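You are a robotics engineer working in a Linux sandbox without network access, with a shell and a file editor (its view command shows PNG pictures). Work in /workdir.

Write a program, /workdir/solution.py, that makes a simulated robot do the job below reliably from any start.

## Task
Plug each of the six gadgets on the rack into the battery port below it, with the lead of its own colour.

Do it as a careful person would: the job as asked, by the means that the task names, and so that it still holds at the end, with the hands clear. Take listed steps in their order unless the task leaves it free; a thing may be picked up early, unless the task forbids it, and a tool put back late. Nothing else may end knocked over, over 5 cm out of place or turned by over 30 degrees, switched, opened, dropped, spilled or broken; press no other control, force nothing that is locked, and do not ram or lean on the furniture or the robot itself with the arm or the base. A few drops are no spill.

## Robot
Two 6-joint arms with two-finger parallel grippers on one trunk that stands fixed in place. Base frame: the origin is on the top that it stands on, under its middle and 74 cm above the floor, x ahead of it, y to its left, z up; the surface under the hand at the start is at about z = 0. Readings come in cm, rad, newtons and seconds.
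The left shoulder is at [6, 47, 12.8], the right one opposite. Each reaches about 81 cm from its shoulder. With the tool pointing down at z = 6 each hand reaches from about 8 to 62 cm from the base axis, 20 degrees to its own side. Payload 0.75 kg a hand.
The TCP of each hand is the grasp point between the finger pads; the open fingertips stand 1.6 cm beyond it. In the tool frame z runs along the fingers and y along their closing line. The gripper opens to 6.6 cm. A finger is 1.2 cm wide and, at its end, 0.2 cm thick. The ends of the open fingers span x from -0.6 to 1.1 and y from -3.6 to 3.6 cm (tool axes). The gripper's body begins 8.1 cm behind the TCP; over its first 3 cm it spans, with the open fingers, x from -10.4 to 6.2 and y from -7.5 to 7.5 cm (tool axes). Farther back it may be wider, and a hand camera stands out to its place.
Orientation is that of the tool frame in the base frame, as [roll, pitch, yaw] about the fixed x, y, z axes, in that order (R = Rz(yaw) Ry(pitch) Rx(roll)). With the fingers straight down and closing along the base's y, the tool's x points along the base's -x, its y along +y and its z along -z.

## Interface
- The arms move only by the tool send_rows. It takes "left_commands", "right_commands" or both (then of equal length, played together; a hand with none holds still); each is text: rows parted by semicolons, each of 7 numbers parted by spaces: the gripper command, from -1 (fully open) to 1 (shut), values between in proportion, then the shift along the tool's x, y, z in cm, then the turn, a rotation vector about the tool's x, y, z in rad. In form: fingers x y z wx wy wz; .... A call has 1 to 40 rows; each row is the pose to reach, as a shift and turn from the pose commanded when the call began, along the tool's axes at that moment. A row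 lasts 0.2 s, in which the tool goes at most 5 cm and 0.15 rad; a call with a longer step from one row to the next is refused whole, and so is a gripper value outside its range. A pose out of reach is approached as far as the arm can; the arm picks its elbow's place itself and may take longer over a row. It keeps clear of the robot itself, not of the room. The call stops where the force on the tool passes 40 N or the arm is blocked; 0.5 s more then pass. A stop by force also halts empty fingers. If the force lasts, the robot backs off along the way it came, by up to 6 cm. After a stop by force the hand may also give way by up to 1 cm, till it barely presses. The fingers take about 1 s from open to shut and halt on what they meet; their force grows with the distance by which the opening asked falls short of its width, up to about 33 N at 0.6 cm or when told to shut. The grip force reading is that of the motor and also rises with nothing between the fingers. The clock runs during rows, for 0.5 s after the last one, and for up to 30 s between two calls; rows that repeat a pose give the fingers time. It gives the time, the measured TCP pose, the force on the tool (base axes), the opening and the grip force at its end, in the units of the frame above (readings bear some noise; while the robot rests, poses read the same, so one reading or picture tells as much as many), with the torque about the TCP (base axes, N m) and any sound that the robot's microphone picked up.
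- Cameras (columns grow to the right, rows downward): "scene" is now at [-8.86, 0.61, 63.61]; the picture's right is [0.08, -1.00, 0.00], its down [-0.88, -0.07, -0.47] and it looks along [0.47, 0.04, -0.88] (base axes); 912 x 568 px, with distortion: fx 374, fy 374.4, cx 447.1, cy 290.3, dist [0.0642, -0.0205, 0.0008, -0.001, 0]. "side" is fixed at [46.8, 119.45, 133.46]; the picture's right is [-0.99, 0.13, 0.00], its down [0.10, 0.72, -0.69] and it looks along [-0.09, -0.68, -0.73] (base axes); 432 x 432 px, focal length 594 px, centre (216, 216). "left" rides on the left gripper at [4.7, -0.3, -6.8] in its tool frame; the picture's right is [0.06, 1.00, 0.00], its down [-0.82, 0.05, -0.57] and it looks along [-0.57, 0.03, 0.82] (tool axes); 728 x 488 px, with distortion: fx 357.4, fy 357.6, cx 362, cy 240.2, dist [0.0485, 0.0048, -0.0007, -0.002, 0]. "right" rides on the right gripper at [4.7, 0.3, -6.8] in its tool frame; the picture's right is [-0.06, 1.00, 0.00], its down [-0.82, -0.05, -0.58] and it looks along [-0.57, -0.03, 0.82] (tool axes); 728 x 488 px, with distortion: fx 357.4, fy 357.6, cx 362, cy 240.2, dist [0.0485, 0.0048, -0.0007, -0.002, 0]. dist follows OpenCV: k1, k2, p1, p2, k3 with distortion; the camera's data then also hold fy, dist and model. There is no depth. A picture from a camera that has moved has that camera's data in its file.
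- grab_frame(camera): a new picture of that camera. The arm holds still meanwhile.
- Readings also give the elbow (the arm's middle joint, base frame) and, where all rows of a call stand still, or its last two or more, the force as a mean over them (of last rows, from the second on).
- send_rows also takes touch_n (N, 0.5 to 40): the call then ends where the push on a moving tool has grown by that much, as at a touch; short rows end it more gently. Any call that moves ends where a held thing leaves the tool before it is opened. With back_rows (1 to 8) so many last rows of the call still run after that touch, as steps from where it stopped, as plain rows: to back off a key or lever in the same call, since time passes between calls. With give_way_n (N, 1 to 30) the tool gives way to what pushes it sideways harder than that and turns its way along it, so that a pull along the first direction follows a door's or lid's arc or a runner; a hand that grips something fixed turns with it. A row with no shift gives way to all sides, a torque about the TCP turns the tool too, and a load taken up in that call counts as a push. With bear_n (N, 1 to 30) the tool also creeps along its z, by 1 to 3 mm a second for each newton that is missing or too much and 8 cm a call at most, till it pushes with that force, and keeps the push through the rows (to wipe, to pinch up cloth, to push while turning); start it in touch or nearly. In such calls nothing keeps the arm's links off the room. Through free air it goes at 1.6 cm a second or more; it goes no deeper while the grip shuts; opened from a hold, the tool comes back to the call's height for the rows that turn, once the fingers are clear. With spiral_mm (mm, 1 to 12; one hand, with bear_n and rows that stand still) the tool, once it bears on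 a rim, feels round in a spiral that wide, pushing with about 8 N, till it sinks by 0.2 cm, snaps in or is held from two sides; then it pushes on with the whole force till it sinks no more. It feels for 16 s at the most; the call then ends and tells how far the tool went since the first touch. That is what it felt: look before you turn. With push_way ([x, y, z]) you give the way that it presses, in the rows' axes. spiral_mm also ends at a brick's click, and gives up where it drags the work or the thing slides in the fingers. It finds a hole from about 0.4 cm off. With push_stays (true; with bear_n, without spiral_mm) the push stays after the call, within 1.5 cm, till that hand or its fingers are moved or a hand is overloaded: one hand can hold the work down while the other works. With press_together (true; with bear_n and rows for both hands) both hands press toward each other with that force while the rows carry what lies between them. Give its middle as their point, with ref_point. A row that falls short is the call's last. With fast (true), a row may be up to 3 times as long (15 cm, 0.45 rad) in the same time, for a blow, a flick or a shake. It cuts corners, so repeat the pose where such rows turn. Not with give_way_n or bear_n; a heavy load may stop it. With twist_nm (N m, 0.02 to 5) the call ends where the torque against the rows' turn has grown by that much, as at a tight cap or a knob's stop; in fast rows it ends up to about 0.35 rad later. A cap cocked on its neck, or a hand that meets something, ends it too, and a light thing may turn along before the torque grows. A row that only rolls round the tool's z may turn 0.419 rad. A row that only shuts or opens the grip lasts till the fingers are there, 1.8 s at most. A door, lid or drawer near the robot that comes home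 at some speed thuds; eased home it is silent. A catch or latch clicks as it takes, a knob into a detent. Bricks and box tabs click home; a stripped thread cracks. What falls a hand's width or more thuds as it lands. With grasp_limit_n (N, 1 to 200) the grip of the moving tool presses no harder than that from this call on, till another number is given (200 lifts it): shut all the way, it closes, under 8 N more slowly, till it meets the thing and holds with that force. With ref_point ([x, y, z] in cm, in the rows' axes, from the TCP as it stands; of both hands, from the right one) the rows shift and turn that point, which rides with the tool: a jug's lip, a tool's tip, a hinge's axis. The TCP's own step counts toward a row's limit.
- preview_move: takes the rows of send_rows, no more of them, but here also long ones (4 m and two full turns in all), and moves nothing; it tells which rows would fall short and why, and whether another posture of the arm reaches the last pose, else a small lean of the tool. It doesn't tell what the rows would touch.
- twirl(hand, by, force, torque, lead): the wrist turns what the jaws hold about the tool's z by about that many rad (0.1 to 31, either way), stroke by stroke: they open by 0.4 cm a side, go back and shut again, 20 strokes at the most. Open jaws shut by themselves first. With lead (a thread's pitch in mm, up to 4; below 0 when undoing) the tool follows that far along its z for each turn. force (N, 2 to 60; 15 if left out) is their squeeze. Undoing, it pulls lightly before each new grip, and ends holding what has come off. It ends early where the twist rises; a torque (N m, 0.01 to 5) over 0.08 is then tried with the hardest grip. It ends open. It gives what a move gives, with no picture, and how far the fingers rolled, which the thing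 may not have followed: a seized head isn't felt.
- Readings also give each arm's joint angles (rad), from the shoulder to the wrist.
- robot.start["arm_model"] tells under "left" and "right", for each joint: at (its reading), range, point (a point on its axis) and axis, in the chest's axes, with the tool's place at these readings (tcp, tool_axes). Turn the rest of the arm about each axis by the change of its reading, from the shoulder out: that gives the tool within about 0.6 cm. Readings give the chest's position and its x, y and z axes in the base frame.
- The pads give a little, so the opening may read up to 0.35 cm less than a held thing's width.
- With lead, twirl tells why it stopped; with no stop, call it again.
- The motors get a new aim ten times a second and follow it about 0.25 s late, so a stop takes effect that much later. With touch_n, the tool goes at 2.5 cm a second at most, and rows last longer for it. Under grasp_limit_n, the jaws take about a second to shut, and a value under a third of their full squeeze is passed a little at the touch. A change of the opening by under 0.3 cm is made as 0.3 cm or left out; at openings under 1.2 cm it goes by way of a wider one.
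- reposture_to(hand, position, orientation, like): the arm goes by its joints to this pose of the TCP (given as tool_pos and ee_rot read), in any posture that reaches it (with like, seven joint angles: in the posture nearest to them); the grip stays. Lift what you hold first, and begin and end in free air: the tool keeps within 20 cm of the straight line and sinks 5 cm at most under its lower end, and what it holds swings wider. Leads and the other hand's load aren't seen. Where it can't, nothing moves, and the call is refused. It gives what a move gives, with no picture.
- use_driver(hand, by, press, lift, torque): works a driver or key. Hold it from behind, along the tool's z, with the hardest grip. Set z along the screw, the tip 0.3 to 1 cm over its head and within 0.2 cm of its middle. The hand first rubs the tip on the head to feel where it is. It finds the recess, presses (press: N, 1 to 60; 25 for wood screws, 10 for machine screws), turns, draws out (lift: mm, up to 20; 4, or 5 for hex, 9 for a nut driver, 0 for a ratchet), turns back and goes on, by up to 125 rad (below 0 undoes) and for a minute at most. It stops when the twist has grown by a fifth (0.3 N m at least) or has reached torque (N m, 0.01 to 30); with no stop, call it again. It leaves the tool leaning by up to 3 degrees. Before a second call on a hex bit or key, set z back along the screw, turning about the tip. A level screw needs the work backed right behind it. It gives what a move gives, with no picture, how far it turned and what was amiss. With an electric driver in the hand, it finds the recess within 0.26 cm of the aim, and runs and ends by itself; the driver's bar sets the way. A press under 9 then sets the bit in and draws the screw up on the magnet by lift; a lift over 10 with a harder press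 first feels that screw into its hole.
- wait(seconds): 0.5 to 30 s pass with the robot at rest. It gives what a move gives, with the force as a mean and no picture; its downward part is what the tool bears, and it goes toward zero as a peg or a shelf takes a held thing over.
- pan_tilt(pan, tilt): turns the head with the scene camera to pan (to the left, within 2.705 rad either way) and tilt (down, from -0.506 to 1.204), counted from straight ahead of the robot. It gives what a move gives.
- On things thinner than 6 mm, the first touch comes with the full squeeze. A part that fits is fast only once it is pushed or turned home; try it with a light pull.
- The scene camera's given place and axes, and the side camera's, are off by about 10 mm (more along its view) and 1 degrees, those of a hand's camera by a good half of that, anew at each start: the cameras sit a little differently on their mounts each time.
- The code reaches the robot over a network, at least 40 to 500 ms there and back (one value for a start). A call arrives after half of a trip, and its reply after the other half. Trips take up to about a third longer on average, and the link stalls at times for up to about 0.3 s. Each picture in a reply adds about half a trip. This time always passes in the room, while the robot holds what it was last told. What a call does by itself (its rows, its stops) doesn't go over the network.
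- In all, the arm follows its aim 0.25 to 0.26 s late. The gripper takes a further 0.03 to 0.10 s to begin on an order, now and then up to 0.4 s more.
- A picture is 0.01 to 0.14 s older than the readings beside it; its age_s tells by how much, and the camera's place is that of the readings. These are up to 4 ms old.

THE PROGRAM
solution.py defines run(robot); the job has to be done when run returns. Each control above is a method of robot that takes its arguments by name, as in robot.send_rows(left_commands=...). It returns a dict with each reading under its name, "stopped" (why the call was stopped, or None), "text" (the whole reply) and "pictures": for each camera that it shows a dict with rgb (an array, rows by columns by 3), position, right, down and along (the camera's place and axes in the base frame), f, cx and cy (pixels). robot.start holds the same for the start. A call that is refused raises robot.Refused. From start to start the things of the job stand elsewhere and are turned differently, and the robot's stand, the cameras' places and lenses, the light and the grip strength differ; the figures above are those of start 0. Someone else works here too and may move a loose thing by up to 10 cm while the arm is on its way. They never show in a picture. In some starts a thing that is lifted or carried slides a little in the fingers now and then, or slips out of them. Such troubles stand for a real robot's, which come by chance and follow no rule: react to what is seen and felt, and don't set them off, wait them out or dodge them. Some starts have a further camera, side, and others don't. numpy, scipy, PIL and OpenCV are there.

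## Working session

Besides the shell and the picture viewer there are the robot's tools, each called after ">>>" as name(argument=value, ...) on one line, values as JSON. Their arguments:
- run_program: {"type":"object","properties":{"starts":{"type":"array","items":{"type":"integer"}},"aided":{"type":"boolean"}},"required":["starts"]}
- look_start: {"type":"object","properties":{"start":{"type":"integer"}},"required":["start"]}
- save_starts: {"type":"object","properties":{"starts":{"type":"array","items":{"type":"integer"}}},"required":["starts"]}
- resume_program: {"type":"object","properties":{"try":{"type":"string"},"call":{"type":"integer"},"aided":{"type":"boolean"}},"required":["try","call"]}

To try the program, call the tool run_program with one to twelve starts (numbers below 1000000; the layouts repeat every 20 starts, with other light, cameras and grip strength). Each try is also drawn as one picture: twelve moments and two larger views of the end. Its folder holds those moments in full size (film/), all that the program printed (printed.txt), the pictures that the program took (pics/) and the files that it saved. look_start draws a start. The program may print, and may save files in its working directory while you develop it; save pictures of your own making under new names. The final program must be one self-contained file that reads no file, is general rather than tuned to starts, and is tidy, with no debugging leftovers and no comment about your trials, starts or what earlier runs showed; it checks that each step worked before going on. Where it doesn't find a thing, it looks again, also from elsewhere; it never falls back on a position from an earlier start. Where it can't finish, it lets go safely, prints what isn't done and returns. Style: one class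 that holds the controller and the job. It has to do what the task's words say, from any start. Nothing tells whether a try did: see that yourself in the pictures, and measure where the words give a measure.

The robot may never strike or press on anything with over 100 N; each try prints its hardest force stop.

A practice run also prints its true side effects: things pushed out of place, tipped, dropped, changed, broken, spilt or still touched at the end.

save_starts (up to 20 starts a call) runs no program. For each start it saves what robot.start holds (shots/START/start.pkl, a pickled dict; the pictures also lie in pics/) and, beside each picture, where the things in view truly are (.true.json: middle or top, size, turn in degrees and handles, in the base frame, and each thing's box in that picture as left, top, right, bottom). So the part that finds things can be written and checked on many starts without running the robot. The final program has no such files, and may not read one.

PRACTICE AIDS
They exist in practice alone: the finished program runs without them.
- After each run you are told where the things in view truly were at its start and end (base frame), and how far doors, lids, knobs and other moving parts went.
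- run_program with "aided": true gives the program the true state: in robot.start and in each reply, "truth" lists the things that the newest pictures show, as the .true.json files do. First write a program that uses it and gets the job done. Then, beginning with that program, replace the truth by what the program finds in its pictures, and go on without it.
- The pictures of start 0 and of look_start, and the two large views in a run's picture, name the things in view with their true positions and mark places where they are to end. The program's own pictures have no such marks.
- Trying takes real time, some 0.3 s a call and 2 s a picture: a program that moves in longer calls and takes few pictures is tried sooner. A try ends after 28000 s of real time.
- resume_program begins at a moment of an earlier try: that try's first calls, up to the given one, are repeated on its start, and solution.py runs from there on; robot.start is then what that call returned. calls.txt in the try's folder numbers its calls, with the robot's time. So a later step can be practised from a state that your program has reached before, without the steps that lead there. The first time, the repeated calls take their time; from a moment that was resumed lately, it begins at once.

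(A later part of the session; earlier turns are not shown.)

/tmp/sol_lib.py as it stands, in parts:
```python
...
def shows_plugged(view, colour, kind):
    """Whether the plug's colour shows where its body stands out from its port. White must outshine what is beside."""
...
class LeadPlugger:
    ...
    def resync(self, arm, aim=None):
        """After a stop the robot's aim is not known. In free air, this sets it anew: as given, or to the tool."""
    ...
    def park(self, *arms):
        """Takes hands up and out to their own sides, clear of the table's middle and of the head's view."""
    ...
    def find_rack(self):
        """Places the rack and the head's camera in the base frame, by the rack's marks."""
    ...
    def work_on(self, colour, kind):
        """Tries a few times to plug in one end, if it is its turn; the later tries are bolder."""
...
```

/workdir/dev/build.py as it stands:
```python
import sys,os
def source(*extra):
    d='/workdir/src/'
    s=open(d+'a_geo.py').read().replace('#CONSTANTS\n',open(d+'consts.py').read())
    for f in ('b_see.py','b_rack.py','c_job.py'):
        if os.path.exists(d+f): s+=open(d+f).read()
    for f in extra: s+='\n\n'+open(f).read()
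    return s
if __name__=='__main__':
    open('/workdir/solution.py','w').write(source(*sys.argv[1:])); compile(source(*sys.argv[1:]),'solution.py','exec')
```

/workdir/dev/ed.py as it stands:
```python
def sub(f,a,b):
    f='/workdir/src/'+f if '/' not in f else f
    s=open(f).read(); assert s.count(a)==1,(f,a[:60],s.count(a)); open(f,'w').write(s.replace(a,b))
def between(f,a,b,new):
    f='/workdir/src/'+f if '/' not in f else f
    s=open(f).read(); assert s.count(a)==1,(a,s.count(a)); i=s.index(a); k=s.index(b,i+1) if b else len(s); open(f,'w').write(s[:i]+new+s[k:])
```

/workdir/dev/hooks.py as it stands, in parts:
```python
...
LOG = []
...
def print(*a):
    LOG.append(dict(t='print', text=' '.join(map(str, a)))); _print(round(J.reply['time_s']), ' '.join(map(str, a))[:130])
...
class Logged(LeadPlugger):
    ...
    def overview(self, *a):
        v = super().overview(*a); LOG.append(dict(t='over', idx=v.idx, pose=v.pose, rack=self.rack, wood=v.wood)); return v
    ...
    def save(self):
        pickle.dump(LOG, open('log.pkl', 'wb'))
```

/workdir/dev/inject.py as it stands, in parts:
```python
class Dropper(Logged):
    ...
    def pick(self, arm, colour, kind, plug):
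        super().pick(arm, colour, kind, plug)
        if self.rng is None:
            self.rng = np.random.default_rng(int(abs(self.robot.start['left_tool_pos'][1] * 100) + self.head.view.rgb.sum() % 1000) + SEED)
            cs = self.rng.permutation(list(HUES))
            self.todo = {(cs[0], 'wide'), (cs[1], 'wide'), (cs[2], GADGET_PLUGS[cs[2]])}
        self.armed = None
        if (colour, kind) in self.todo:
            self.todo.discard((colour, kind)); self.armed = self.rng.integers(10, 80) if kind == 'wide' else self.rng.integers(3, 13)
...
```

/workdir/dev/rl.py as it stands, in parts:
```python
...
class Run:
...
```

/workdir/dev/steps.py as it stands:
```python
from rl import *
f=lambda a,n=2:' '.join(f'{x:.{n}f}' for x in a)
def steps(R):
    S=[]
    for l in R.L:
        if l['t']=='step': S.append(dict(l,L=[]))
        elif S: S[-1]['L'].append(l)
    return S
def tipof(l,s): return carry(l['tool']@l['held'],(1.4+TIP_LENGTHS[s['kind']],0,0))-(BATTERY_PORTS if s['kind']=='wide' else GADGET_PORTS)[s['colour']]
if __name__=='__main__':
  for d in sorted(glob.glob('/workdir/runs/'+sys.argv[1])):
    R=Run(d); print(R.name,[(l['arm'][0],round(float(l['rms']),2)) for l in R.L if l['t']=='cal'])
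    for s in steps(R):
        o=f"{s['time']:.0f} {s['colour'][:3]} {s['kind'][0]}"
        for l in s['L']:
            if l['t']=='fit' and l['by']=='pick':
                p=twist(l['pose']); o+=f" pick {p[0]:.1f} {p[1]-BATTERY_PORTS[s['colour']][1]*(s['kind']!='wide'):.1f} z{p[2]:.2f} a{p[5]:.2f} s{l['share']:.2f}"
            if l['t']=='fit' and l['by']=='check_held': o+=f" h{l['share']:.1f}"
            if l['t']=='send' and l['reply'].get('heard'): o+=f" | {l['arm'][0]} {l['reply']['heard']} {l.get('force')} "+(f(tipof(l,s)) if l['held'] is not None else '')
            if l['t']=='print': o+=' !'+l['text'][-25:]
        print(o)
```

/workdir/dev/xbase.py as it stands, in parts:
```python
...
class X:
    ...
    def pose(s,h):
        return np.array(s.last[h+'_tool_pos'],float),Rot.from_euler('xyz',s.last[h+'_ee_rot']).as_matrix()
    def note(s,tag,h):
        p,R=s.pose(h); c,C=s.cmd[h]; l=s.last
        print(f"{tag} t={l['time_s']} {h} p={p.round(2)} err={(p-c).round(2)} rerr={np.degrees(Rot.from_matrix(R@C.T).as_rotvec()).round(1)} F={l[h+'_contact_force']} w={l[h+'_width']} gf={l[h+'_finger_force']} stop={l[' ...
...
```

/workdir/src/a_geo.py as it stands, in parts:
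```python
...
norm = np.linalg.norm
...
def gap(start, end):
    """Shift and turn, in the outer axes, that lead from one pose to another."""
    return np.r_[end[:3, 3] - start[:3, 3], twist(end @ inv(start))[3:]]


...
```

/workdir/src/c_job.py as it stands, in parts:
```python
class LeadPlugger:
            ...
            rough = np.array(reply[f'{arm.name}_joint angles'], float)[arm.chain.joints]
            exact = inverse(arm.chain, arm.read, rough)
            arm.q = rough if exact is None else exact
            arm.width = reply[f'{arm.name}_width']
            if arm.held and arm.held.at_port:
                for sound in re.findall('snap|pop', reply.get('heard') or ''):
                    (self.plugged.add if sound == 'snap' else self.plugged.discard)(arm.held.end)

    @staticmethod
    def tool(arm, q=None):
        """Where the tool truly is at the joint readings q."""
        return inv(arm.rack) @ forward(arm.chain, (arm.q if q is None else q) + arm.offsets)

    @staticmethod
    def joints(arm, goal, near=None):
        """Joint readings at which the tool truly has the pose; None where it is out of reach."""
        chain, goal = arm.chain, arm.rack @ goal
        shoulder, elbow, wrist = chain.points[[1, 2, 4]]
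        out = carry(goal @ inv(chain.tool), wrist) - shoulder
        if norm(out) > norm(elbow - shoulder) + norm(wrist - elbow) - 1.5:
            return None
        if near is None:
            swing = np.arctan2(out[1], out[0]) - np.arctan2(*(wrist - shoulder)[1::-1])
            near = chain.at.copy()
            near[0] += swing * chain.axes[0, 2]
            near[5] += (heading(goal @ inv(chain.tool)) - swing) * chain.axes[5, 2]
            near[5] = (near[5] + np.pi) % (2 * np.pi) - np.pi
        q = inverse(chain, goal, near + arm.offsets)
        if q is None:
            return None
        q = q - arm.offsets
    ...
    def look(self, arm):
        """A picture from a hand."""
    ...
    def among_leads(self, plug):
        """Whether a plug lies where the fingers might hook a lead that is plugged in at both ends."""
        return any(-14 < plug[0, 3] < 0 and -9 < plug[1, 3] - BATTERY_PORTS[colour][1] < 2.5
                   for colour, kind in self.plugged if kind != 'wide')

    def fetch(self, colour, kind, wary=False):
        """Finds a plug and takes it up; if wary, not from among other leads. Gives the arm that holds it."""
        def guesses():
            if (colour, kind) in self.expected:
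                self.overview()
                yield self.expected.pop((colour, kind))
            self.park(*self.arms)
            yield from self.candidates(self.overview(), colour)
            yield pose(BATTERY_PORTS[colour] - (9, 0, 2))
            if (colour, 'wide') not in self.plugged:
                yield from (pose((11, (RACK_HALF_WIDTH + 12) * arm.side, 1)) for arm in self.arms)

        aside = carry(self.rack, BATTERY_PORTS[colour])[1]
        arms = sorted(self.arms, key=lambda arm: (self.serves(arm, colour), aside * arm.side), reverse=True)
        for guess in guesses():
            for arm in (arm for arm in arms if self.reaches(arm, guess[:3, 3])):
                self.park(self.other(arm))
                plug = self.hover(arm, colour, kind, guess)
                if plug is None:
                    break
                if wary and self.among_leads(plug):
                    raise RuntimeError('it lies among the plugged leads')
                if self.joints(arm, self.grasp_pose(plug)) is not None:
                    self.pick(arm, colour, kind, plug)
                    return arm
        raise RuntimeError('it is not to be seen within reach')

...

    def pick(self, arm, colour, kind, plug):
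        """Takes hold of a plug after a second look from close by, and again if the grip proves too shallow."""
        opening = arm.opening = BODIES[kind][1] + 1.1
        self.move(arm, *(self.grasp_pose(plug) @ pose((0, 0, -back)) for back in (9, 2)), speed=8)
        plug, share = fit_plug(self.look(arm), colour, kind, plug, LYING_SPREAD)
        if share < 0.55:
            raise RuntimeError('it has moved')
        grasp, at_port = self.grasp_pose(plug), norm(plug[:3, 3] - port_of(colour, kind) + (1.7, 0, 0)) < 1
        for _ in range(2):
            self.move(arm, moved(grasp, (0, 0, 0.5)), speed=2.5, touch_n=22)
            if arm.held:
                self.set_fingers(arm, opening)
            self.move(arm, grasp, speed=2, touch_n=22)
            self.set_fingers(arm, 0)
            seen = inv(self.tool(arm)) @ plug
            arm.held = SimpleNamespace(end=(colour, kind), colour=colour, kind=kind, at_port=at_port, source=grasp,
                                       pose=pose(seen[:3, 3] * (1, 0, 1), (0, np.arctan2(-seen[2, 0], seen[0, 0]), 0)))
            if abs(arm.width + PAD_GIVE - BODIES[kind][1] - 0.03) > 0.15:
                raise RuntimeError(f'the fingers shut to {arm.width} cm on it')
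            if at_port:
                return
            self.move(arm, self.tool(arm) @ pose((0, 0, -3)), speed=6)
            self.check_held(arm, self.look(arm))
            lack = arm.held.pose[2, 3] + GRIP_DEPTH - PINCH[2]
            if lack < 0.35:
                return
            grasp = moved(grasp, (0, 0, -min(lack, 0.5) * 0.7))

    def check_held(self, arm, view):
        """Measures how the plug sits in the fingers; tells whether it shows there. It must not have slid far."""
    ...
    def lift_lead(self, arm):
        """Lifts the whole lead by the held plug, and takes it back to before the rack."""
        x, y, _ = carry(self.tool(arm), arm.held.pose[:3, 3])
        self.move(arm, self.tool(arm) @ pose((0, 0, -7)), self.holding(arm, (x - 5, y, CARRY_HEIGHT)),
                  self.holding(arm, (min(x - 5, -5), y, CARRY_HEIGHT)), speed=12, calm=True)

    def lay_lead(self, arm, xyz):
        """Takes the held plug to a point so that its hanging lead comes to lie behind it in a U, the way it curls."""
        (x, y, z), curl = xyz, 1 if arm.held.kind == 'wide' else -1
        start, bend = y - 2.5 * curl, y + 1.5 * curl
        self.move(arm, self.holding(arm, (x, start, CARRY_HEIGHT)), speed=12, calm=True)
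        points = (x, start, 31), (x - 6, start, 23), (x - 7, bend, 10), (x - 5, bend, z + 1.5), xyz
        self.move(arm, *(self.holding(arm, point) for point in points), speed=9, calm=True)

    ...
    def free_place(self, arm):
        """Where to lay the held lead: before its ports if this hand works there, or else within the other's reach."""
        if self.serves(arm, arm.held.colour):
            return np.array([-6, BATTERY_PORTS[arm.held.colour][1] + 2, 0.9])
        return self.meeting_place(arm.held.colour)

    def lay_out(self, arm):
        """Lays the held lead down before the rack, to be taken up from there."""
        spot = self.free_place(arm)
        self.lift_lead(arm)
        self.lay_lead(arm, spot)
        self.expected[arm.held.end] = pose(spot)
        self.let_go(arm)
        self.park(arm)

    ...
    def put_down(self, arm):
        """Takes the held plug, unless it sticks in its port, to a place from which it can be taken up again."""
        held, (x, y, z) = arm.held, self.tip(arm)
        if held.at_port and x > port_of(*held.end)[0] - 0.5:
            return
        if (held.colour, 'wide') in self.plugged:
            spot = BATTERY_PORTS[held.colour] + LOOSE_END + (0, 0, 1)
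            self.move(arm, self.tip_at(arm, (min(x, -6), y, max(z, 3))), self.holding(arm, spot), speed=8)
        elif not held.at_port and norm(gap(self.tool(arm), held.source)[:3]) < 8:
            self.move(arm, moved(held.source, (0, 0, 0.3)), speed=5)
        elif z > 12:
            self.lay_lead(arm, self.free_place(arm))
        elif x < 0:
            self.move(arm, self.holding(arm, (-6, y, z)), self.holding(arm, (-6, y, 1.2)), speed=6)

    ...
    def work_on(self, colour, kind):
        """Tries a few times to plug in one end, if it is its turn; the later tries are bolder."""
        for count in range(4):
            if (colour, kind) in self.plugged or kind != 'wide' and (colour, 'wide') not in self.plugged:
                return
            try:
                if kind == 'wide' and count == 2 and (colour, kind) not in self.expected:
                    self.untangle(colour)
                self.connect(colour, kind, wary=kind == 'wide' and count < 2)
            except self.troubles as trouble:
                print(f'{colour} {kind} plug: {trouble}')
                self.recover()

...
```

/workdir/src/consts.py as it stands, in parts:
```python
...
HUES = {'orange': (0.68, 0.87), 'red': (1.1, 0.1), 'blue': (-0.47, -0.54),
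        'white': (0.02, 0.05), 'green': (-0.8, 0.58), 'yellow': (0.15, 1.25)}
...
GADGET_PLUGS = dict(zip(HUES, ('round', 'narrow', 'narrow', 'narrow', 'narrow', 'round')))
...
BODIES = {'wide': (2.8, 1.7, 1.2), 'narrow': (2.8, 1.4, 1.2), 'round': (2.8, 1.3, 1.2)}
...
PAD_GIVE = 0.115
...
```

```bash
cd /workdir/dev && python3 - <<'E'
from ed import *
J='c_job.py'
between(J,'    def lay_out(self, arm):','        self.lift_lead(arm)\n        self.lay_lead(arm, spot)','''    @staticmethod
    def on_edge(arm):
        """Whether the fingers hold the plug by its flat faces, as they do if it stood on its edge."""
        return abs(arm.width + PAD_GIVE - BODIES[arm.held.kind][2]) < 0.06

    def lay_out(self, arm):
        """Lays the held lead down before the rack, to be taken up from there.

        To turn a plug from its edge onto its face, the hand leans far to its own side, and so has to stay higher.
        """
        spot = self.free_place(arm)
        if self.on_edge(arm):
            arm.held.pose = arm.held.pose @ pose(rotvec=(1.1 * arm.side, 0, 0))
            spot = spot + (-3, 0, 6)
''')
sub(J,"""        elif not held.at_port and norm(gap(self.tool(arm), held.source)[:3]) < 8:
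""","""        elif not held.at_port and self.on_edge(arm):
            self.lay_out(arm)
        elif not held.at_port and norm(gap(self.tool(arm), held.source)[:3]) < 8:
""")
sub(J,"if wary and self.among_leads(plug):","if wary and kind == 'wide' and self.among_leads(plug):")
sub(J,"wary=kind == 'wide' and count < 2","wary=count < 2")
sub(J,"self.pick(arm, colour, kind, plug)","self.pick(arm, colour, kind, plug, wary)")
sub(J,"def pick(self, arm, colour, kind, plug):","def pick(self, arm, colour, kind, plug, wary):")
sub(J,"""            self.check_held(arm, self.look(arm))
            lack""","""            if not self.check_held(arm, self.look(arm)) and wary:
                raise RuntimeError('it does not show plainly in the fingers')
            lack""")
sub(J,'"""Finds a plug and takes it up; if wary, not from among other leads. Gives the arm that holds it."""','"""Finds a plug and takes it up; if wary, only where all is plain and clear. Gives the arm that holds it."""')
for f in ('inject.py','inject2.py','inject3.py'):
    sub('/workdir/dev/'+f,"def pick(self, arm, colour, kind, plug):","def pick(self, arm, colour, kind, plug, wary):")
    sub('/workdir/dev/'+f,"super().pick(arm, colour, kind, plug)","super().pick(arm, colour, kind, plug, wary)")
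E
python3 - <<'E'
from steps import *
import collections
W=collections.defaultdict(list)
for d in sorted(glob.glob('/workdir/runs/016*')+glob.glob('/workdir/runs/02[023]*')):
    for s in steps(Run(d)):
        for l in s['L']:
            if l['t']=='send' and l['by']=='push_home': W[s['kind']].append(l['reply'][l['arm']+'_width']); break
for k in W: print(k,np.percentile(W[k],[0,1,5,50,95,100]))
for n in ('115','116','122','131','124'):
    R=Run('023_start'+n); S=steps(R); calls=open(R.d+'/calls.txt').read().splitlines()
    for a,b in zip(S,S[1:]):
        if a['kind']=='wide' and any(l['t']=='print' and 'DROP' in l['text'] for l in a['L']): print(n,a['colour'],b['time'])
print('\n'.join(c[:100] for c in calls[150:153]))
E
```

```text
wide [1.57 1.57 1.57 1.59 1.6  1.76]
round [1.09 1.09 1.18 1.19 1.2  1.21]
narrow [1.27 1.27 1.27 1.29 1.3  1.35]
115 green 223.3
115 blue 494.7
116 red 128.6
116 blue 686.4
122 green 263.3
122 orange 827.6
131 green 249.3
124 green 283.5
124 blue 514.5
151 301.8 s grab_frame
152 304.8 s send_rows
153 305.1 s grab_frame
```

```bash
cd /workdir/dev && python3 - <<'E'
from rl import *
import re
C={}
for n,c,t in (('115','blue',494.7),('116','red',128.6),('122','green',263.3),('131','green',249.3),('124','green',283.5),('124','blue',514.5),('116','blue',686.4)):
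    R=Run('023_start'+n)
    k=[int(x.split()[0]) for x in open(R.d+'/calls.txt') if x[0].isdigit() and abs(float(x.split()[1])-t)<.3]
    print(n,c,t,k)
    C[t]=(c,{l['arm']:{k:(vars(l[k]) if k=='chain' else l[k]) for k in('chain','offsets','rack','mount','wood','scene')} for l in R.L if l['t']=='cal'})
import base64
open('res2.py','w').write('import base64\nCASES = pickle.loads(base64.b64decode(%r))\n'%base64.b64encode(pickle.dumps(C))+'''
def run(robot):
    global J
    colour, cal = CASES[min(CASES, key=lambda t: abs(t - robot.start['time_s']))]
    J = Logged.__new__(Logged); J.robot = robot; J.troubles = RuntimeError, robot.Refused; J.plugged = set(); J.expected = {}; J.arms = []
    for name, side in (('left', 1), ('right', -1)):
        c = cal[name]; chain = SimpleNamespace(**c['chain'])
        J.arms.append(SimpleNamespace(name=name, side=side, chain=chain, q=chain.at, offsets=c['offsets'], rack=c['rack'], mount=c['mount'], wood=c['wood'], opening=6.6, held=None, on_rack=False, bracing=False, aim_known=False))
        LOG.append(dict(c, t='cal', arm=name, chain=chain))
    J.note(robot.wait(seconds=0.5))
    for a in J.arms: a.aim = a.read
    try:
        for a in J.arms: J.resync(a)
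        J.park(*J.arms); J.find_rack(); v = J.overview()
        J.plugged = {(c, k) for c in HUES for k in ('wide', GADGET_PLUGS[c]) if shows_plugged(v, c, k) and c != colour}
        for k in ('wide', GADGET_PLUGS[colour]): J.work_on(colour, k)
        J.park(*J.arms); J.overview(); print('done', [k for c, k in J.plugged if c == colour])
    finally: J.save()
''')
E
cd /workdir && python3 dev/build.py dev/hooks.py dev/res2.py
```

```text
115 blue 494.7 [263]
116 red 128.6 [73]
122 green 263.3 [141]
131 green 249.3 [137]
124 green 283.5 [140]
124 blue 514.5 [260]
116 blue 686.4 [373]
```

>>> resume_program(try="023_start124", call=140, aided=true)

```text
start 124: the program ran to its end; ended at 415 s after 75 calls; force stops 0; side effects: none; picture: runs/024_start124/film.png
truly, at the start (base frame, cm): orange lead middle [29.0, 28.5, 0.9]; orange wide plug middle [42.7, 29.8, 1.2], turned -89.0 degrees; orange round plug middle [35.2, 26.9, 1.2], turned -89.0 degrees; red lead middle [26.9, -36.9, 0.9]; red wide plug middle [40.6, -35.4, 1.2], turned -88.0 degrees; red narrow plug middle [33.0, -38.4, 1.2], turned -88.0 degrees; blue lead middle [28.8, 40.7, 0.9]; blue wide plug middle [42.5, 42.0, 1.2], turned -89.0 degrees; blue narrow plug middle [34.9, 39.1, 1.2], turned -89.0 degrees; white lead middle [27.1, -43.0, 0.9]; white wide plug middle [40.8, -41.5, 1.2], turned -88.0 degrees; white narrow plug middle [33.2, -44.5, 1.2], turned -88.0 degrees; green lead middle [28.9, 34.6, 0.9]; green wide plug middle [42.6, 35.9, 1.2], turned -89.0 degrees; green narrow plug middle [35.0, 33.0, 1.2], turned -89.0 degrees; yellow lead middle [26.7, -30.8, 0.9]
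truly, at the end (base frame, cm): orange lead middle [29.0, 28.5, 0.9]; orange wide plug middle [42.7, 29.8, 1.2], turned -89.0 degrees; orange round plug middle [35.2, 26.9, 1.2], turned -89.0 degrees; red lead middle [26.9, -36.9, 0.9]; red wide plug middle [40.6, -35.4, 1.2], turned -88.0 degrees; red narrow plug middle [33.0, -38.4, 1.2], turned -88.0 degrees; blue lead middle [28.8, 40.7, 0.9]; blue wide plug middle [42.5, 42.0, 1.2], turned -89.0 degrees; blue narrow plug middle [34.9, 39.1, 1.2], turned -89.0 degrees; white lead middle [27.1, -43.0, 0.9]; white wide plug middle [40.8, -41.5, 1.2], turned -88.0 degrees; white narrow plug middle [33.2, -44.5, 1.2], turned -88.0 degrees; green lead middle [22.0, -16.0, 1.0]; green wide plug middle [29.4, -3.5, 0.6], turned -180.0 degrees; green narrow plug middle [14.1, -10.1, 0.6], turned -165.0 degrees; yellow lead middle [22.7, -23.7, 4.3]
324 green wide plug: it is not to be seen within reach
355 green wide plug: it is not to be seen within reach
375 green wide plug: the fingers shut to 1.08 cm on it
411 green wide plug: it is not to be seen within reach
415 done []
```

>>> resume_program(try="023_start116", call=73, aided=true)

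```text
start 116: the program ran to its end; ended at 298 s after 87 calls; force stops 0; side effects: none; picture: runs/025_start116/film.png
truly, at the start (base frame, cm): orange lead middle [35.8, 28.0, 0.9]; orange wide plug middle [49.3, 30.8, 1.2], turned -83.0 degrees; orange round plug middle [42.1, 27.1, 1.2], turned -83.0 degrees; red lead middle [34.5, -36.8, 0.9]; red wide plug middle [48.2, -35.3, 1.2], turned -89.0 degrees; red narrow plug middle [40.6, -38.3, 1.2], turned -88.0 degrees; blue lead middle [34.2, 40.1, 0.9]; blue wide plug middle [47.7, 42.9, 1.2], turned -83.0 degrees; blue narrow plug middle [40.4, 39.1, 1.2], turned -83.0 degrees; white lead middle [34.7, -42.8, 0.9]; white wide plug middle [48.4, -41.4, 1.2], turned -89.0 degrees; white narrow plug middle [40.7, -44.4, 1.2], turned -88.0 degrees; green lead middle [35.0, 34.1, 0.9]; green wide plug middle [48.5, 36.9, 1.2], turned -83.0 degrees; green narrow plug middle [41.2, 33.1, 1.2], turned -83.0 degrees; yellow lead middle [34.4, -30.7, 0.9]
truly, at the end (base frame, cm): orange lead middle [35.8, 28.0, 0.9]; orange wide plug middle [49.3, 30.8, 1.2], turned -83.0 degrees; orange round plug middle [42.1, 27.1, 1.2], turned -83.0 degrees; red lead middle [28.0, 7.2, 3.8]; red wide plug middle [34.5, 10.3, 3.0], turned -90.0 degrees; red narrow plug middle [38.1, 10.4, 7.9], turned -89.0 degrees; blue lead middle [34.3, 40.2, 0.9]; blue wide plug middle [47.7, 42.9, 1.2], turned -83.0 degrees; blue narrow plug middle [40.5, 39.2, 1.2], turned -86.0 degrees; white lead middle [34.7, -42.8, 0.9]; white wide plug middle [48.4, -41.4, 1.2], turned -89.0 degrees; white narrow plug middle [40.7, -44.4, 1.2], turned -88.0 degrees; green lead middle [34.9, 34.2, 0.9]; green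 wide plug middle [48.3, 36.8, 1.2], turned -83.0 degrees; green narrow plug middle [41.2, 33.1, 1.2], turned -83.0 degrees; yellow lead middle [34.4, -30.7, 0.9]
155 red wide plug: the fingers shut to 1.09 cm on it
298 done ['narrow', 'wide']
```

>>> resume_program(try="023_start115", call=263, aided=true)

```text
start 115: the program ran to its end; ended at 706 s after 115 calls; force stops 0; side effects: none; picture: runs/026_start115/film.png
truly, at the start (base frame, cm): orange lead middle [26.9, 18.5, 0.9]; orange wide plug middle [40.6, 19.4, 1.2], turned -91.0 degrees; orange round plug middle [33.0, 16.7, 1.2], turned -91.0 degrees; red lead middle [26.0, -47.1, 0.9]; red wide plug middle [39.7, -46.5, 1.2], turned -92.0 degrees; red narrow plug middle [31.9, -49.0, 1.2], turned -92.0 degrees; blue lead middle [27.0, 30.7, 0.9]; blue wide plug middle [40.8, 31.6, 1.2], turned -91.0 degrees; blue narrow plug middle [33.0, 28.9, 1.2], turned -91.0 degrees; white lead middle [25.7, -53.1, 0.9]; white wide plug middle [39.5, -52.6, 1.2], turned -92.0 degrees; white narrow plug middle [31.7, -55.1, 1.2], turned -92.0 degrees; green lead middle [27.0, 24.7, 0.9]; green wide plug middle [40.7, 25.5, 1.2], turned -91.0 degrees; green narrow plug middle [32.9, 22.8, 1.2], turned -91.0 degrees; yellow lead middle [26.2, -41.0, 0.9]
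truly, at the end (base frame, cm): orange lead middle [26.9, 18.5, 0.9]; orange wide plug middle [40.6, 19.4, 1.2], turned -91.0 degrees; orange round plug middle [33.0, 16.7, 1.2], turned -91.0 degrees; red lead middle [26.0, -47.1, 0.9]; red wide plug middle [39.7, -46.5, 1.2], turned -92.0 degrees; red narrow plug middle [31.9, -49.0, 1.2], turned -92.0 degrees; blue lead middle [22.7, -2.3, 4.1]; blue wide plug middle [28.6, -6.2, 3.0], turned 85.0 degrees; blue narrow plug middle [32.3, -6.6, 7.9], turned 84.0 degrees; white lead middle [21.0, -15.7, 3.9]; white wide plug middle [27.8, -13.5, 3.0], turned -96.0 degrees; white narrow plug middle [31.4, -14.0, 8.0], turned -94.0 degrees; green lead middle [20.6, -23.1, 3.1]; green wide plug middle [27.0, -20.6, 3.0], turned -100.0 degrees; green narrow plug middle [30.7, -21.3, 7.9], turned -94.0 degrees; yellow lead middle [19.5, -30.3, 4.2]
535 blue wide plug: it is not to be seen within reach
568 blue wide plug: it is not to be seen within reach
584 blue wide plug: the fingers shut to 1.08 cm on it
705 done ['wide', 'narrow']
```

```bash
cd /workdir/dev && python3 - <<'E'
from ed import *
J='c_job.py'
sub(J,"for count in range(4):","for count in range(5):")
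sub(J,"count == 2 and","count in (2, 4) and")
E
cd /workdir; awk 'length>120{print FILENAME": "FNR": "length}' src/*.py
python3 dev/build.py dev/hooks.py dev/inject3.py
```

```text
(no output)
```

>>> run_program(starts=[115,116,119,122,124,131,114,113], aided=true)

```text
start 115: the program ran to its end; ended at 1306 s after 708 calls; force stops 0; side effects: none; picture: runs/027_start115/film.png
truly, at the start (base frame, cm): orange lead middle [26.9, 18.5, 0.9]; orange wide plug middle [40.6, 19.4, 1.2], turned -91.0 degrees; orange round plug middle [33.0, 16.7, 1.2], turned -91.0 degrees; red lead middle [26.0, -47.1, 0.9]; red wide plug middle [39.7, -46.5, 1.2], turned -92.0 degrees; red narrow plug middle [31.9, -49.0, 1.2], turned -92.0 degrees; blue lead middle [27.0, 30.7, 0.9]; blue wide plug middle [40.8, 31.6, 1.2], turned -91.0 degrees; blue narrow plug middle [33.0, 28.9, 1.2], turned -91.0 degrees; white lead middle [25.7, -53.1, 0.9]; white wide plug middle [39.5, -52.6, 1.2], turned -92.0 degrees; white narrow plug middle [31.7, -55.1, 1.2], turned -92.0 degrees; green lead middle [27.0, 24.7, 0.9]; green wide plug middle [40.7, 25.5, 1.2], turned -91.0 degrees; green narrow plug middle [32.9, 22.8, 1.2], turned -91.0 degrees; yellow lead middle [26.2, -41.0, 0.9]
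truly, at the end (base frame, cm): orange lead middle [23.2, 5.4, 4.4]; orange wide plug middle [30.1, 7.8, 3.0], turned -97.0 degrees; orange round plug middle [33.9, 7.3, 8.9], turned -95.0 degrees; red lead middle [22.5, -0.8, 3.7]; red wide plug middle [29.4, 1.4, 3.0], turned -97.0 degrees; red narrow plug middle [33.1, 1.0, 7.9], turned -94.0 degrees; blue lead middle [22.2, -7.2, 2.7]; blue wide plug middle [28.6, -6.1, 3.0], turned -98.0 degrees; blue narrow plug middle [32.3, -6.6, 7.9], turned -96.0 degrees; white lead middle [21.0, -15.8, 3.9]; white wide plug middle [27.8, -13.4, 3.0], turned -97.0 degrees; white narrow plug middle [31.4, -14.1, 8.1], turned -91.0 degrees; green lead middle [20.7, -23.1, 3.0]; green wide plug middle [27.0, -20.6, 3.0], turned -100.0 degrees; green narrow plug middle [30.7, -21.3, 7.9], turned -93.0 degrees; yellow lead middle [19.5, -30.2, 4.2]
158 yellow round plug: DROP at [-13. -21.  10.]
505 blue wide plug: DROP at [ 1. 43. 39.]
525 blue wide plug: it has slid in the fingers
554 blue wide plug: it has slid in the fingers
579 blue wide plug: it has slid in the fingers
711 blue narrow plug: the fingers shut to 1.08 cm on it
791 blue narrow plug: it has slid in the fingers
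820 blue narrow plug: it has slid in the fingers
845 blue narrow plug: it has slid in the fingers
870 blue narrow plug: it has slid in the fingers
1021 red narrow plug: DROP at [-12.   9.  10.]
1306 All six gadgets are plugged in.

start 116: the program ran to its end; ended at 959 s after 509 calls; force stops 0; side effects: none; picture: runs/027_start116/film.png
truly, at the start (base frame, cm): orange lead middle [35.8, 28.0, 0.9]; orange wide plug middle [49.3, 30.8, 1.2], turned -83.0 degrees; orange round plug middle [42.1, 27.1, 1.2], turned -83.0 degrees; red lead middle [34.5, -36.8, 0.9]; red wide plug middle [48.2, -35.3, 1.2], turned -89.0 degrees; red narrow plug middle [40.6, -38.3, 1.2], turned -88.0 degrees; blue lead middle [34.2, 40.1, 0.9]; blue wide plug middle [47.7, 42.9, 1.2], turned -83.0 degrees; blue narrow plug middle [40.4, 39.1, 1.2], turned -83.0 degrees; white lead middle [34.7, -42.8, 0.9]; white wide plug middle [48.4, -41.4, 1.2], turned -89.0 degrees; white narrow plug middle [40.7, -44.4, 1.2], turned -88.0 degrees; green lead middle [35.0, 34.1, 0.9]; green wide plug middle [48.5, 36.9, 1.2], turned -83.0 degrees; green narrow plug middle [41.2, 33.1, 1.2], turned -83.0 degrees; yellow lead middle [34.4, -30.7, 0.9]
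truly, at the end (base frame, cm): orange lead middle [27.8, 13.8, 4.6]; orange wide plug middle [34.5, 16.8, 3.0], turned -91.0 degrees; orange round plug middle [38.3, 16.8, 8.9], turned -89.0 degrees; red lead middle [28.1, 7.4, 3.8]; red wide plug middle [34.6, 10.4, 3.0], turned -93.0 degrees; red narrow plug middle [38.4, 10.4, 7.9], turned -88.0 degrees; blue lead middle [28.4, -0.3, 3.7]; blue wide plug middle [34.8, 2.7, 3.0], turned -91.0 degrees; blue narrow plug middle [38.5, 2.7, 7.9], turned -86.0 degrees; white lead middle [28.5, -7.7, 4.0]; white wide plug middle [35.0, -4.5, 3.0], turned -92.0 degrees; white narrow plug middle [38.7, -4.7, 8.1], turned -85.0 degrees; green lead middle [28.7, -14.9, 3.6]; green wide plug middle [35.1, -11.8, 3.0], turned -92.0 degrees; green narrow plug middle [38.8, -11.9, 7.9], turned -87.0 degrees; yellow lead middle [28.8, -22.2, 4.1]
200 yellow wide plug: DROP at [  9. -29.  16.]
508 white wide plug: DROP at [  8. -40.  21.]
890 orange round plug: DROP at [-2. 18. 11.]
958 All six gadgets are plugged in.

start 119: the program ran to its end; ended at 975 s after 512 calls; force stops 0; side effects: none; picture: runs/027_start119/film.png
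truly, at the start (base frame, cm): orange lead middle [34.6, 23.7, 0.9]; orange wide plug middle [48.4, 24.9, 1.2], turned -89.0 degrees; orange round plug middle [40.8, 22.0, 1.2], turned -89.0 degrees; red lead middle [35.5, -41.4, 0.9]; red wide plug middle [49.3, -40.6, 1.2], turned -91.0 degrees; red narrow plug middle [41.5, -43.3, 1.2], turned -91.0 degrees; blue lead middle [34.5, 35.9, 0.9]; blue wide plug middle [48.2, 37.1, 1.2], turned -89.0 degrees; blue narrow plug middle [40.5, 34.2, 1.2], turned -89.0 degrees; white lead middle [35.4, -47.5, 0.9]; white wide plug middle [49.1, -46.7, 1.2], turned -91.0 degrees; white narrow plug middle [41.4, -49.4, 1.2], turned -91.0 degrees; green lead middle [34.6, 29.8, 0.9]; green wide plug middle [48.3, 31.0, 1.2], turned -89.0 degrees; green narrow plug middle [40.6, 28.1, 1.2], turned -89.0 degrees; yellow lead middle [35.7, -35.3, 0.9]
truly, at the end (base frame, cm): orange lead middle [23.8, 8.7, 4.2]; orange wide plug middle [30.2, 11.8, 3.0], turned -89.0 degrees; orange round plug middle [34.1, 12.0, 8.8], turned -87.0 degrees; red lead middle [24.0, 2.3, 3.7]; red wide plug middle [30.5, 5.5, 3.0], turned -90.0 degrees; red narrow plug middle [34.3, 5.6, 7.9], turned -84.0 degrees; blue lead middle [24.5, -5.2, 3.8]; blue wide plug middle [30.9, -2.1, 3.0], turned -90.0 degrees; blue narrow plug middle [34.7, -2.1, 7.9], turned -85.0 degrees; white lead middle [24.9, -12.7, 4.0]; white wide plug middle [31.3, -9.4, 3.0], turned -92.0 degrees; white narrow plug middle [35.0, -9.5, 8.1], turned -83.0 degrees; green lead middle [25.4, -20.2, 3.4]; green wide plug middle [31.6, -16.6, 3.0], turned -92.0 degrees; green narrow plug middle [35.3, -17.0, 7.9], turned -77.0 degrees; yellow lead middle [25.7, -27.4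, 4.2]
216 green wide plug: DROP at [17. 36.  9.]
477 white narrow plug: DROP at [-10.  -5.  10.]
896 orange round plug: DROP at [-13.  16.  10.]
973 All six gadgets are plugged in.

start 122: the program ran to its end; ended at 1269 s after 668 calls; force stops 1, the hardest at 49 N; side effects: none; picture: runs/027_start122/film.png
truly, at the start (base frame, cm): orange lead middle [33.8, 17.7, 0.9]; orange wide plug middle [47.4, 19.7, 1.2], turned -86.0 degrees; orange round plug middle [40.1, 16.4, 1.2], turned -86.0 degrees; red lead middle [31.2, -46.0, 0.9]; red wide plug middle [45.0, -45.8, 1.2], turned -94.0 degrees; red narrow plug middle [37.1, -48.1, 1.2], turned -94.0 degrees; blue lead middle [33.0, 29.9, 0.9]; blue wide plug middle [46.6, 31.8, 1.2], turned -86.0 degrees; blue narrow plug middle [39.1, 28.5, 1.2], turned -86.0 degrees; white lead middle [30.8, -52.0, 0.9]; white wide plug middle [44.6, -51.9, 1.2], turned -94.0 degrees; white narrow plug middle [36.7, -54.2, 1.2], turned -94.0 degrees; green lead middle [33.4, 23.8, 0.9]; green wide plug middle [47.0, 25.8, 1.2], turned -86.0 degrees; green narrow plug middle [39.5, 22.5, 1.2], turned -86.0 degrees; yellow lead middle [31.7, -39.9, 0.9]
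truly, at the end (base frame, cm): orange lead middle [26.3, 2.5, 4.0]; orange wide plug middle [32.7, 6.0, 3.0], turned -88.0 degrees; orange round plug middle [36.4, 6.0, 8.8], turned -84.0 degrees; red lead middle [22.5, 4.9, 0.8]; red wide plug middle [33.0, 7.7, 0.9], turned -123.0 degrees; red narrow plug middle [25.7, -7.8, 1.4], turned -138.0 degrees; blue lead middle [27.1, -11.3, 3.9]; blue wide plug middle [33.6, -8.1, 2.9], turned -87.0 degrees; blue narrow plug middle [37.3, -8.0, 7.9], turned -83.0 degrees; white lead middle [27.9, -18.9, 3.8]; white wide plug middle [34.2, -15.3, 3.0], turned -87.0 degrees; white narrow plug middle [37.8, -15.3, 8.1], turned -81.0 degrees; green lead middle [30.2, -23.9, 4.9]; green wide plug middle [34.5, -22.7, 3.0], turned 95.0 degrees; green narrow plug middle [38.3, -22.5, 7.8], turned 94.0 degrees; yellow lead middle [28.7, -33.0, 4.1]
254 green wide plug: DROP at [-10.   7.  24.]
284 green wide plug: it is not to be seen within reach
301 green wide plug: the fingers shut to 1.1 cm on it
496 green narrow plug: it has turned in the fingers
654 white narrow plug: DROP at [-6. -3. 10.]
897 red wide plug: DROP at [-10.  12.  22.]
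926 red wide plug: it is not to be seen within reach
943 red wide plug: the fingers shut to 1.1 cm on it
970 red wide plug: the fingers shut to 1.1 cm on it
1003 red wide plug: the fingers shut to 1.14 cm on it
1168 red wide plug: it lies among the plugged leads
1189 red wide plug: it lies among the plugged leads
1207 red wide plug: stopped in row 23 (left hand): the force on the tool passed its limit at 49 N (the readings are from after the stop
1240 red wide plug: the fingers shut to 1.32 cm on it
1261 red wide plug: stopped in row 5 (left hand): the force on the tool changed by as much as was asked; the commanded pose now lies on
1269 Not plugged in: red wide plug, red narrow plug

start 124: the program ran to its end; ended at 1106 s after 533 calls; force stops 0; side effects: none; picture: runs/027_start124/film.png
truly, at the start (base frame, cm): orange lead middle [29.0, 28.5, 0.9]; orange wide plug middle [42.7, 29.8, 1.2], turned -89.0 degrees; orange round plug middle [35.2, 26.9, 1.2], turned -89.0 degrees; red lead middle [26.9, -36.9, 0.9]; red wide plug middle [40.6, -35.4, 1.2], turned -88.0 degrees; red narrow plug middle [33.0, -38.4, 1.2], turned -88.0 degrees; blue lead middle [28.8, 40.7, 0.9]; blue wide plug middle [42.5, 42.0, 1.2], turned -89.0 degrees; blue narrow plug middle [34.9, 39.1, 1.2], turned -89.0 degrees; white lead middle [27.1, -43.0, 0.9]; white wide plug middle [40.8, -41.5, 1.2], turned -88.0 degrees; white narrow plug middle [33.2, -44.5, 1.2], turned -88.0 degrees; green lead middle [28.9, 34.6, 0.9]; green wide plug middle [42.6, 35.9, 1.2], turned -89.0 degrees; green narrow plug middle [35.0, 33.0, 1.2], turned -89.0 degrees; yellow lead middle [26.7, -30.8, 0.9]
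truly, at the end (base frame, cm): orange lead middle [23.0, 12.4, 4.3]; orange wide plug middle [29.6, 15.4, 3.0], turned -92.0 degrees; orange round plug middle [33.4, 15.3, 8.8], turned -90.0 degrees; red lead middle [22.8, 6.2, 3.7]; red wide plug middle [29.5, 9.0, 3.0], turned -93.0 degrees; red narrow plug middle [33.2, 8.9, 7.9], turned -89.0 degrees; blue lead middle [22.9, -1.5, 3.7]; blue wide plug middle [29.5, 1.4, 3.0], turned -91.0 degrees; blue narrow plug middle [33.1, 1.3, 7.9], turned -88.0 degrees; white lead middle [23.1, -9.4, 3.9]; white wide plug middle [29.4, -5.9, 3.0], turned -93.0 degrees; white narrow plug middle [33.1, -6.3, 8.1], turned -87.0 degrees; green lead middle [23.0, -16.4, 3.3]; green wide plug middle [29.3, -13.2, 3.0], turned -93.0 degrees; green narrow plug middle [33.0, -13.5, 7.9], turned -84.0 degrees; yellow lead middle [22.7, -23.6, 4.2]
233 green wide plug: DROP at [ 4. 39. 42.]
501 white wide plug: it has slid in the fingers
595 white narrow plug: DROP at [-3. -3. 10.]
906 red narrow plug: DROP at [-5. 12. 10.]
1104 All six gadgets are plugged in.

start 131: the program ran to its end; ended at 1229 s after 652 calls; force stops 0; side effects: none; picture: runs/027_start131/film.png
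truly, at the start (base frame, cm): orange lead middle [26.1, 24.1, 0.9]; orange wide plug middle [39.9, 24.0, 1.2], turned -95.0 degrees; orange round plug middle [32.1, 21.9, 1.2], turned -95.0 degrees; red lead middle [29.8, -41.0, 0.9]; red wide plug middle [43.5, -39.7, 1.2], turned -89.0 degrees; red narrow plug middle [35.8, -42.7, 1.2], turned -89.0 degrees; blue lead middle [27.1, 36.3, 0.9]; blue wide plug middle [40.9, 36.2, 1.2], turned -95.0 degrees; blue narrow plug middle [33.0, 34.0, 1.2], turned -95.0 degrees; white lead middle [29.9, -47.1, 0.9]; white wide plug middle [43.6, -45.8, 1.2], turned -89.0 degrees; white narrow plug middle [35.9, -48.8, 1.2], turned -89.0 degrees; green lead middle [26.6, 30.3, 0.9]; green wide plug middle [40.4, 30.1, 1.2], turned -95.0 degrees; green narrow plug middle [32.5, 28.0, 1.2], turned -95.0 degrees; yellow lead middle [29.7, -35.0, 0.9]
truly, at the end (base frame, cm): orange lead middle [18.5, 10.3, 4.4]; orange wide plug middle [25.3, 12.9, 3.0], turned -96.0 degrees; orange round plug middle [29.2, 12.5, 8.9], turned -93.0 degrees; red lead middle [18.0, 4.0, 3.7]; red wide plug middle [24.9, 6.5, 3.0], turned -95.0 degrees; red narrow plug middle [28.5, 6.1, 7.9], turned -92.0 degrees; blue lead middle [17.8, -3.8, 3.2]; blue wide plug middle [24.3, -1.1, 3.0], turned -96.0 degrees; blue narrow plug middle [28.0, -1.6, 7.9], turned -90.0 degrees; white lead middle [18.3, -14.0, 2.3]; white wide plug middle [23.7, -8.4, 3.0], turned -94.0 degrees; white narrow plug middle [20.9, -7.3, 1.2], turned -17.0 degrees; green lead middle [21.1, -15.0, 3.5]; green wide plug middle [23.3, -15.8, 3.0], turned 86.0 degrees; green narrow plug middle [26.9, -16.0, 7.8], turned 86.0 degrees; yellow lead middle [16.0, -25.6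, 4.2]
247 green wide plug: DROP at [-11.  -3.  41.]
265 green wide plug: the fingers shut to 1.09 cm on it
420 green narrow plug: it has slid in the fingers
449 green narrow plug: it has moved
468 green narrow plug: it is not to be seen within reach
480 green narrow plug: it is not to be seen within reach
492 green narrow plug: it is not to be seen within reach
515 white wide plug: DROP at [ 17. -39.  32.]
984 orange wide plug: DROP at [ 6. 31. 41.]
1143 green narrow plug: it has slid in the fingers
1229 Not plugged in: white narrow plug

start 114: the program ran to its end; ended at 1121 s after 622 calls; force stops 1, the hardest at 47 N; side effects: none; picture: runs/027_start114/film.png
truly, at the start (base frame, cm): orange lead middle [34.3, 27.4, 0.9]; orange wide plug middle [48.0, 28.6, 1.2], turned -90.0 degrees; orange round plug middle [40.5, 25.7, 1.2], turned -89.0 degrees; red lead middle [35.5, -35.9, 0.9]; red wide plug middle [49.2, -35.7, 1.2], turned -94.0 degrees; red narrow plug middle [41.3, -38.0, 1.2], turned -94.0 degrees; blue lead middle [34.2, 39.6, 0.9]; blue wide plug middle [47.9, 40.8, 1.2], turned -90.0 degrees; blue narrow plug middle [40.2, 37.9, 1.2], turned -89.0 degrees; white lead middle [35.1, -41.9, 0.9]; white wide plug middle [48.8, -41.8, 1.2], turned -94.0 degrees; white narrow plug middle [40.9, -44.1, 1.2], turned -94.0 degrees; green lead middle [34.2, 33.6, 0.9]; green wide plug middle [48.0, 34.7, 1.2], turned -90.0 degrees; green narrow plug middle [40.3, 31.8, 1.2], turned -89.0 degrees; yellow lead middle [35.9, -29.8, 0.9]
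truly, at the end (base frame, cm): orange lead middle [25.2, 13.6, 4.3]; orange wide plug middle [31.8, 16.6, 3.0], turned -89.0 degrees; orange round plug middle [35.6, 16.7, 8.8], turned -86.0 degrees; red lead middle [17.9, 8.7, 1.4]; red wide plug middle [32.0, 10.0, 3.0], turned 96.0 degrees; red narrow plug middle [21.4, 6.9, 0.9], turned 43.0 degrees; blue lead middle [25.9, -0.5, 3.8]; blue wide plug middle [32.4, 2.6, 3.0], turned -90.0 degrees; blue narrow plug middle [36.1, 2.6, 7.9], turned -84.0 degrees; white lead middle [26.4, -8.0, 4.0]; white wide plug middle [32.8, -4.7, 3.0], turned -89.0 degrees; white narrow plug middle [36.5, -4.8, 8.1], turned -84.0 degrees; green lead middle [26.7, -15.1, 3.6]; green wide plug middle [33.1, -12.0, 3.0], turned -89.0 degrees; green narrow plug middle [36.8, -12.1, 7.9], turned -85.0 degrees; yellow lead middle [27.9, -23.3, 3.6]
116 red wide plug: DROP at [-9.  8. 20.]
133 red wide plug: the fingers shut to 1.09 cm on it
512 green narrow plug: DROP at [ -1. -10.   9.]
529 green narrow plug: the fingers shut to 1.95 cm on it
767 red narrow plug: the fingers shut to 1.09 cm on it
788 red narrow plug: the fingers shut to 1.09 cm on it
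809 red narrow plug: the fingers shut to 1.09 cm on it
831 red narrow plug: the fingers shut to 1.09 cm on it
853 red narrow plug: the fingers shut to 1.09 cm on it
880 orange wide plug: DROP at [13. 31. 21.]
1023 red narrow plug: the fingers shut to 1.09 cm on it
1045 red narrow plug: the fingers shut to 1.09 cm on it
1067 red narrow plug: the fingers shut to 1.09 cm on it
1090 red narrow plug: the fingers shut to 1.09 cm on it
1112 red narrow plug: the fingers shut to 1.09 cm on it
1121 Not plugged in: red narrow plug

start 113: the program ran to its end; ended at 1253 s after 695 calls; force stops 1, the hardest at 40 N; side effects: none; picture: runs/027_start113/film.png
truly, at the start (base frame, cm): orange lead middle [35.1, 21.4, 0.9]; orange wide plug middle [48.3, 25.4, 1.2], turned -78.0 degrees; orange round plug middle [41.5, 21.0, 1.2], turned -78.0 degrees; red lead middle [34.0, -42.4, 0.9]; red wide plug middle [47.7, -40.8, 1.2], turned -88.0 degrees; red narrow plug middle [40.1, -43.9, 1.2], turned -88.0 degrees; blue lead middle [32.5, 33.3, 0.9]; blue wide plug middle [45.7, 37.3, 1.2], turned -78.0 degrees; blue narrow plug middle [38.7, 32.9, 1.2], turned -78.0 degrees; white lead middle [34.3, -48.4, 0.9]; white wide plug middle [47.9, -46.9, 1.2], turned -88.0 degrees; white narrow plug middle [40.3, -50.0, 1.2], turned -88.0 degrees; green lead middle [33.8, 27.4, 0.9]; green wide plug middle [47.0, 31.3, 1.2], turned -78.0 degrees; green narrow plug middle [40.0, 27.0, 1.2], turned -78.0 degrees; yellow lead middle [33.8, -36.3, 0.9]
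truly, at the end (base frame, cm): orange lead middle [28.0, 6.8, 4.4]; orange wide plug middle [34.5, 10.0, 3.0], turned -90.0 degrees; orange round plug middle [38.4, 10.0, 8.9], turned -87.0 degrees; red lead middle [28.1, 0.7, 3.6]; red wide plug middle [34.6, 3.7, 3.0], turned -93.0 degrees; red narrow plug middle [38.4, 3.6, 7.9], turned -86.0 degrees; blue lead middle [28.6, -7.0, 3.1]; blue wide plug middle [34.8, -3.9, 3.0], turned -93.0 degrees; blue narrow plug middle [38.6, -4.1, 7.9], turned -83.0 degrees; white lead middle [28.6, -14.6, 4.8]; white wide plug middle [35.1, -11.2, 3.0], turned -93.0 degrees; white narrow plug middle [38.8, -11.4, 7.9], turned -88.0 degrees; green lead middle [31.8, -12.7, 5.5]; green wide plug middle [35.2, -18.6, 3.0], turned 90.0 degrees; green narrow plug middle [39.0, -18.5, 7.9], turned 88.0 degrees; yellow lead middle [29.1, -29.0, 4.1]
254 green wide plug: DROP at [-10.   4.  27.]
485 white narrow plug: DROP at [-7. -4. 10.]
509 white narrow plug: the fingers shut to 0.18 cm on it
532 white narrow plug: the fingers shut to 0.0 cm on it
554 white narrow plug: the left hand cannot reach [-4.  -3.  10.2]
581 white narrow plug: it has slid in the fingers
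796 red wide plug: DROP at [-8. 12. 11.]
1067 white narrow plug: the fingers shut to 1.54 cm on it
1168 white narrow plug: it or the rack gives way
1198 white narrow plug: it has slid in the fingers
1253 All six gadgets are plugged in.
```

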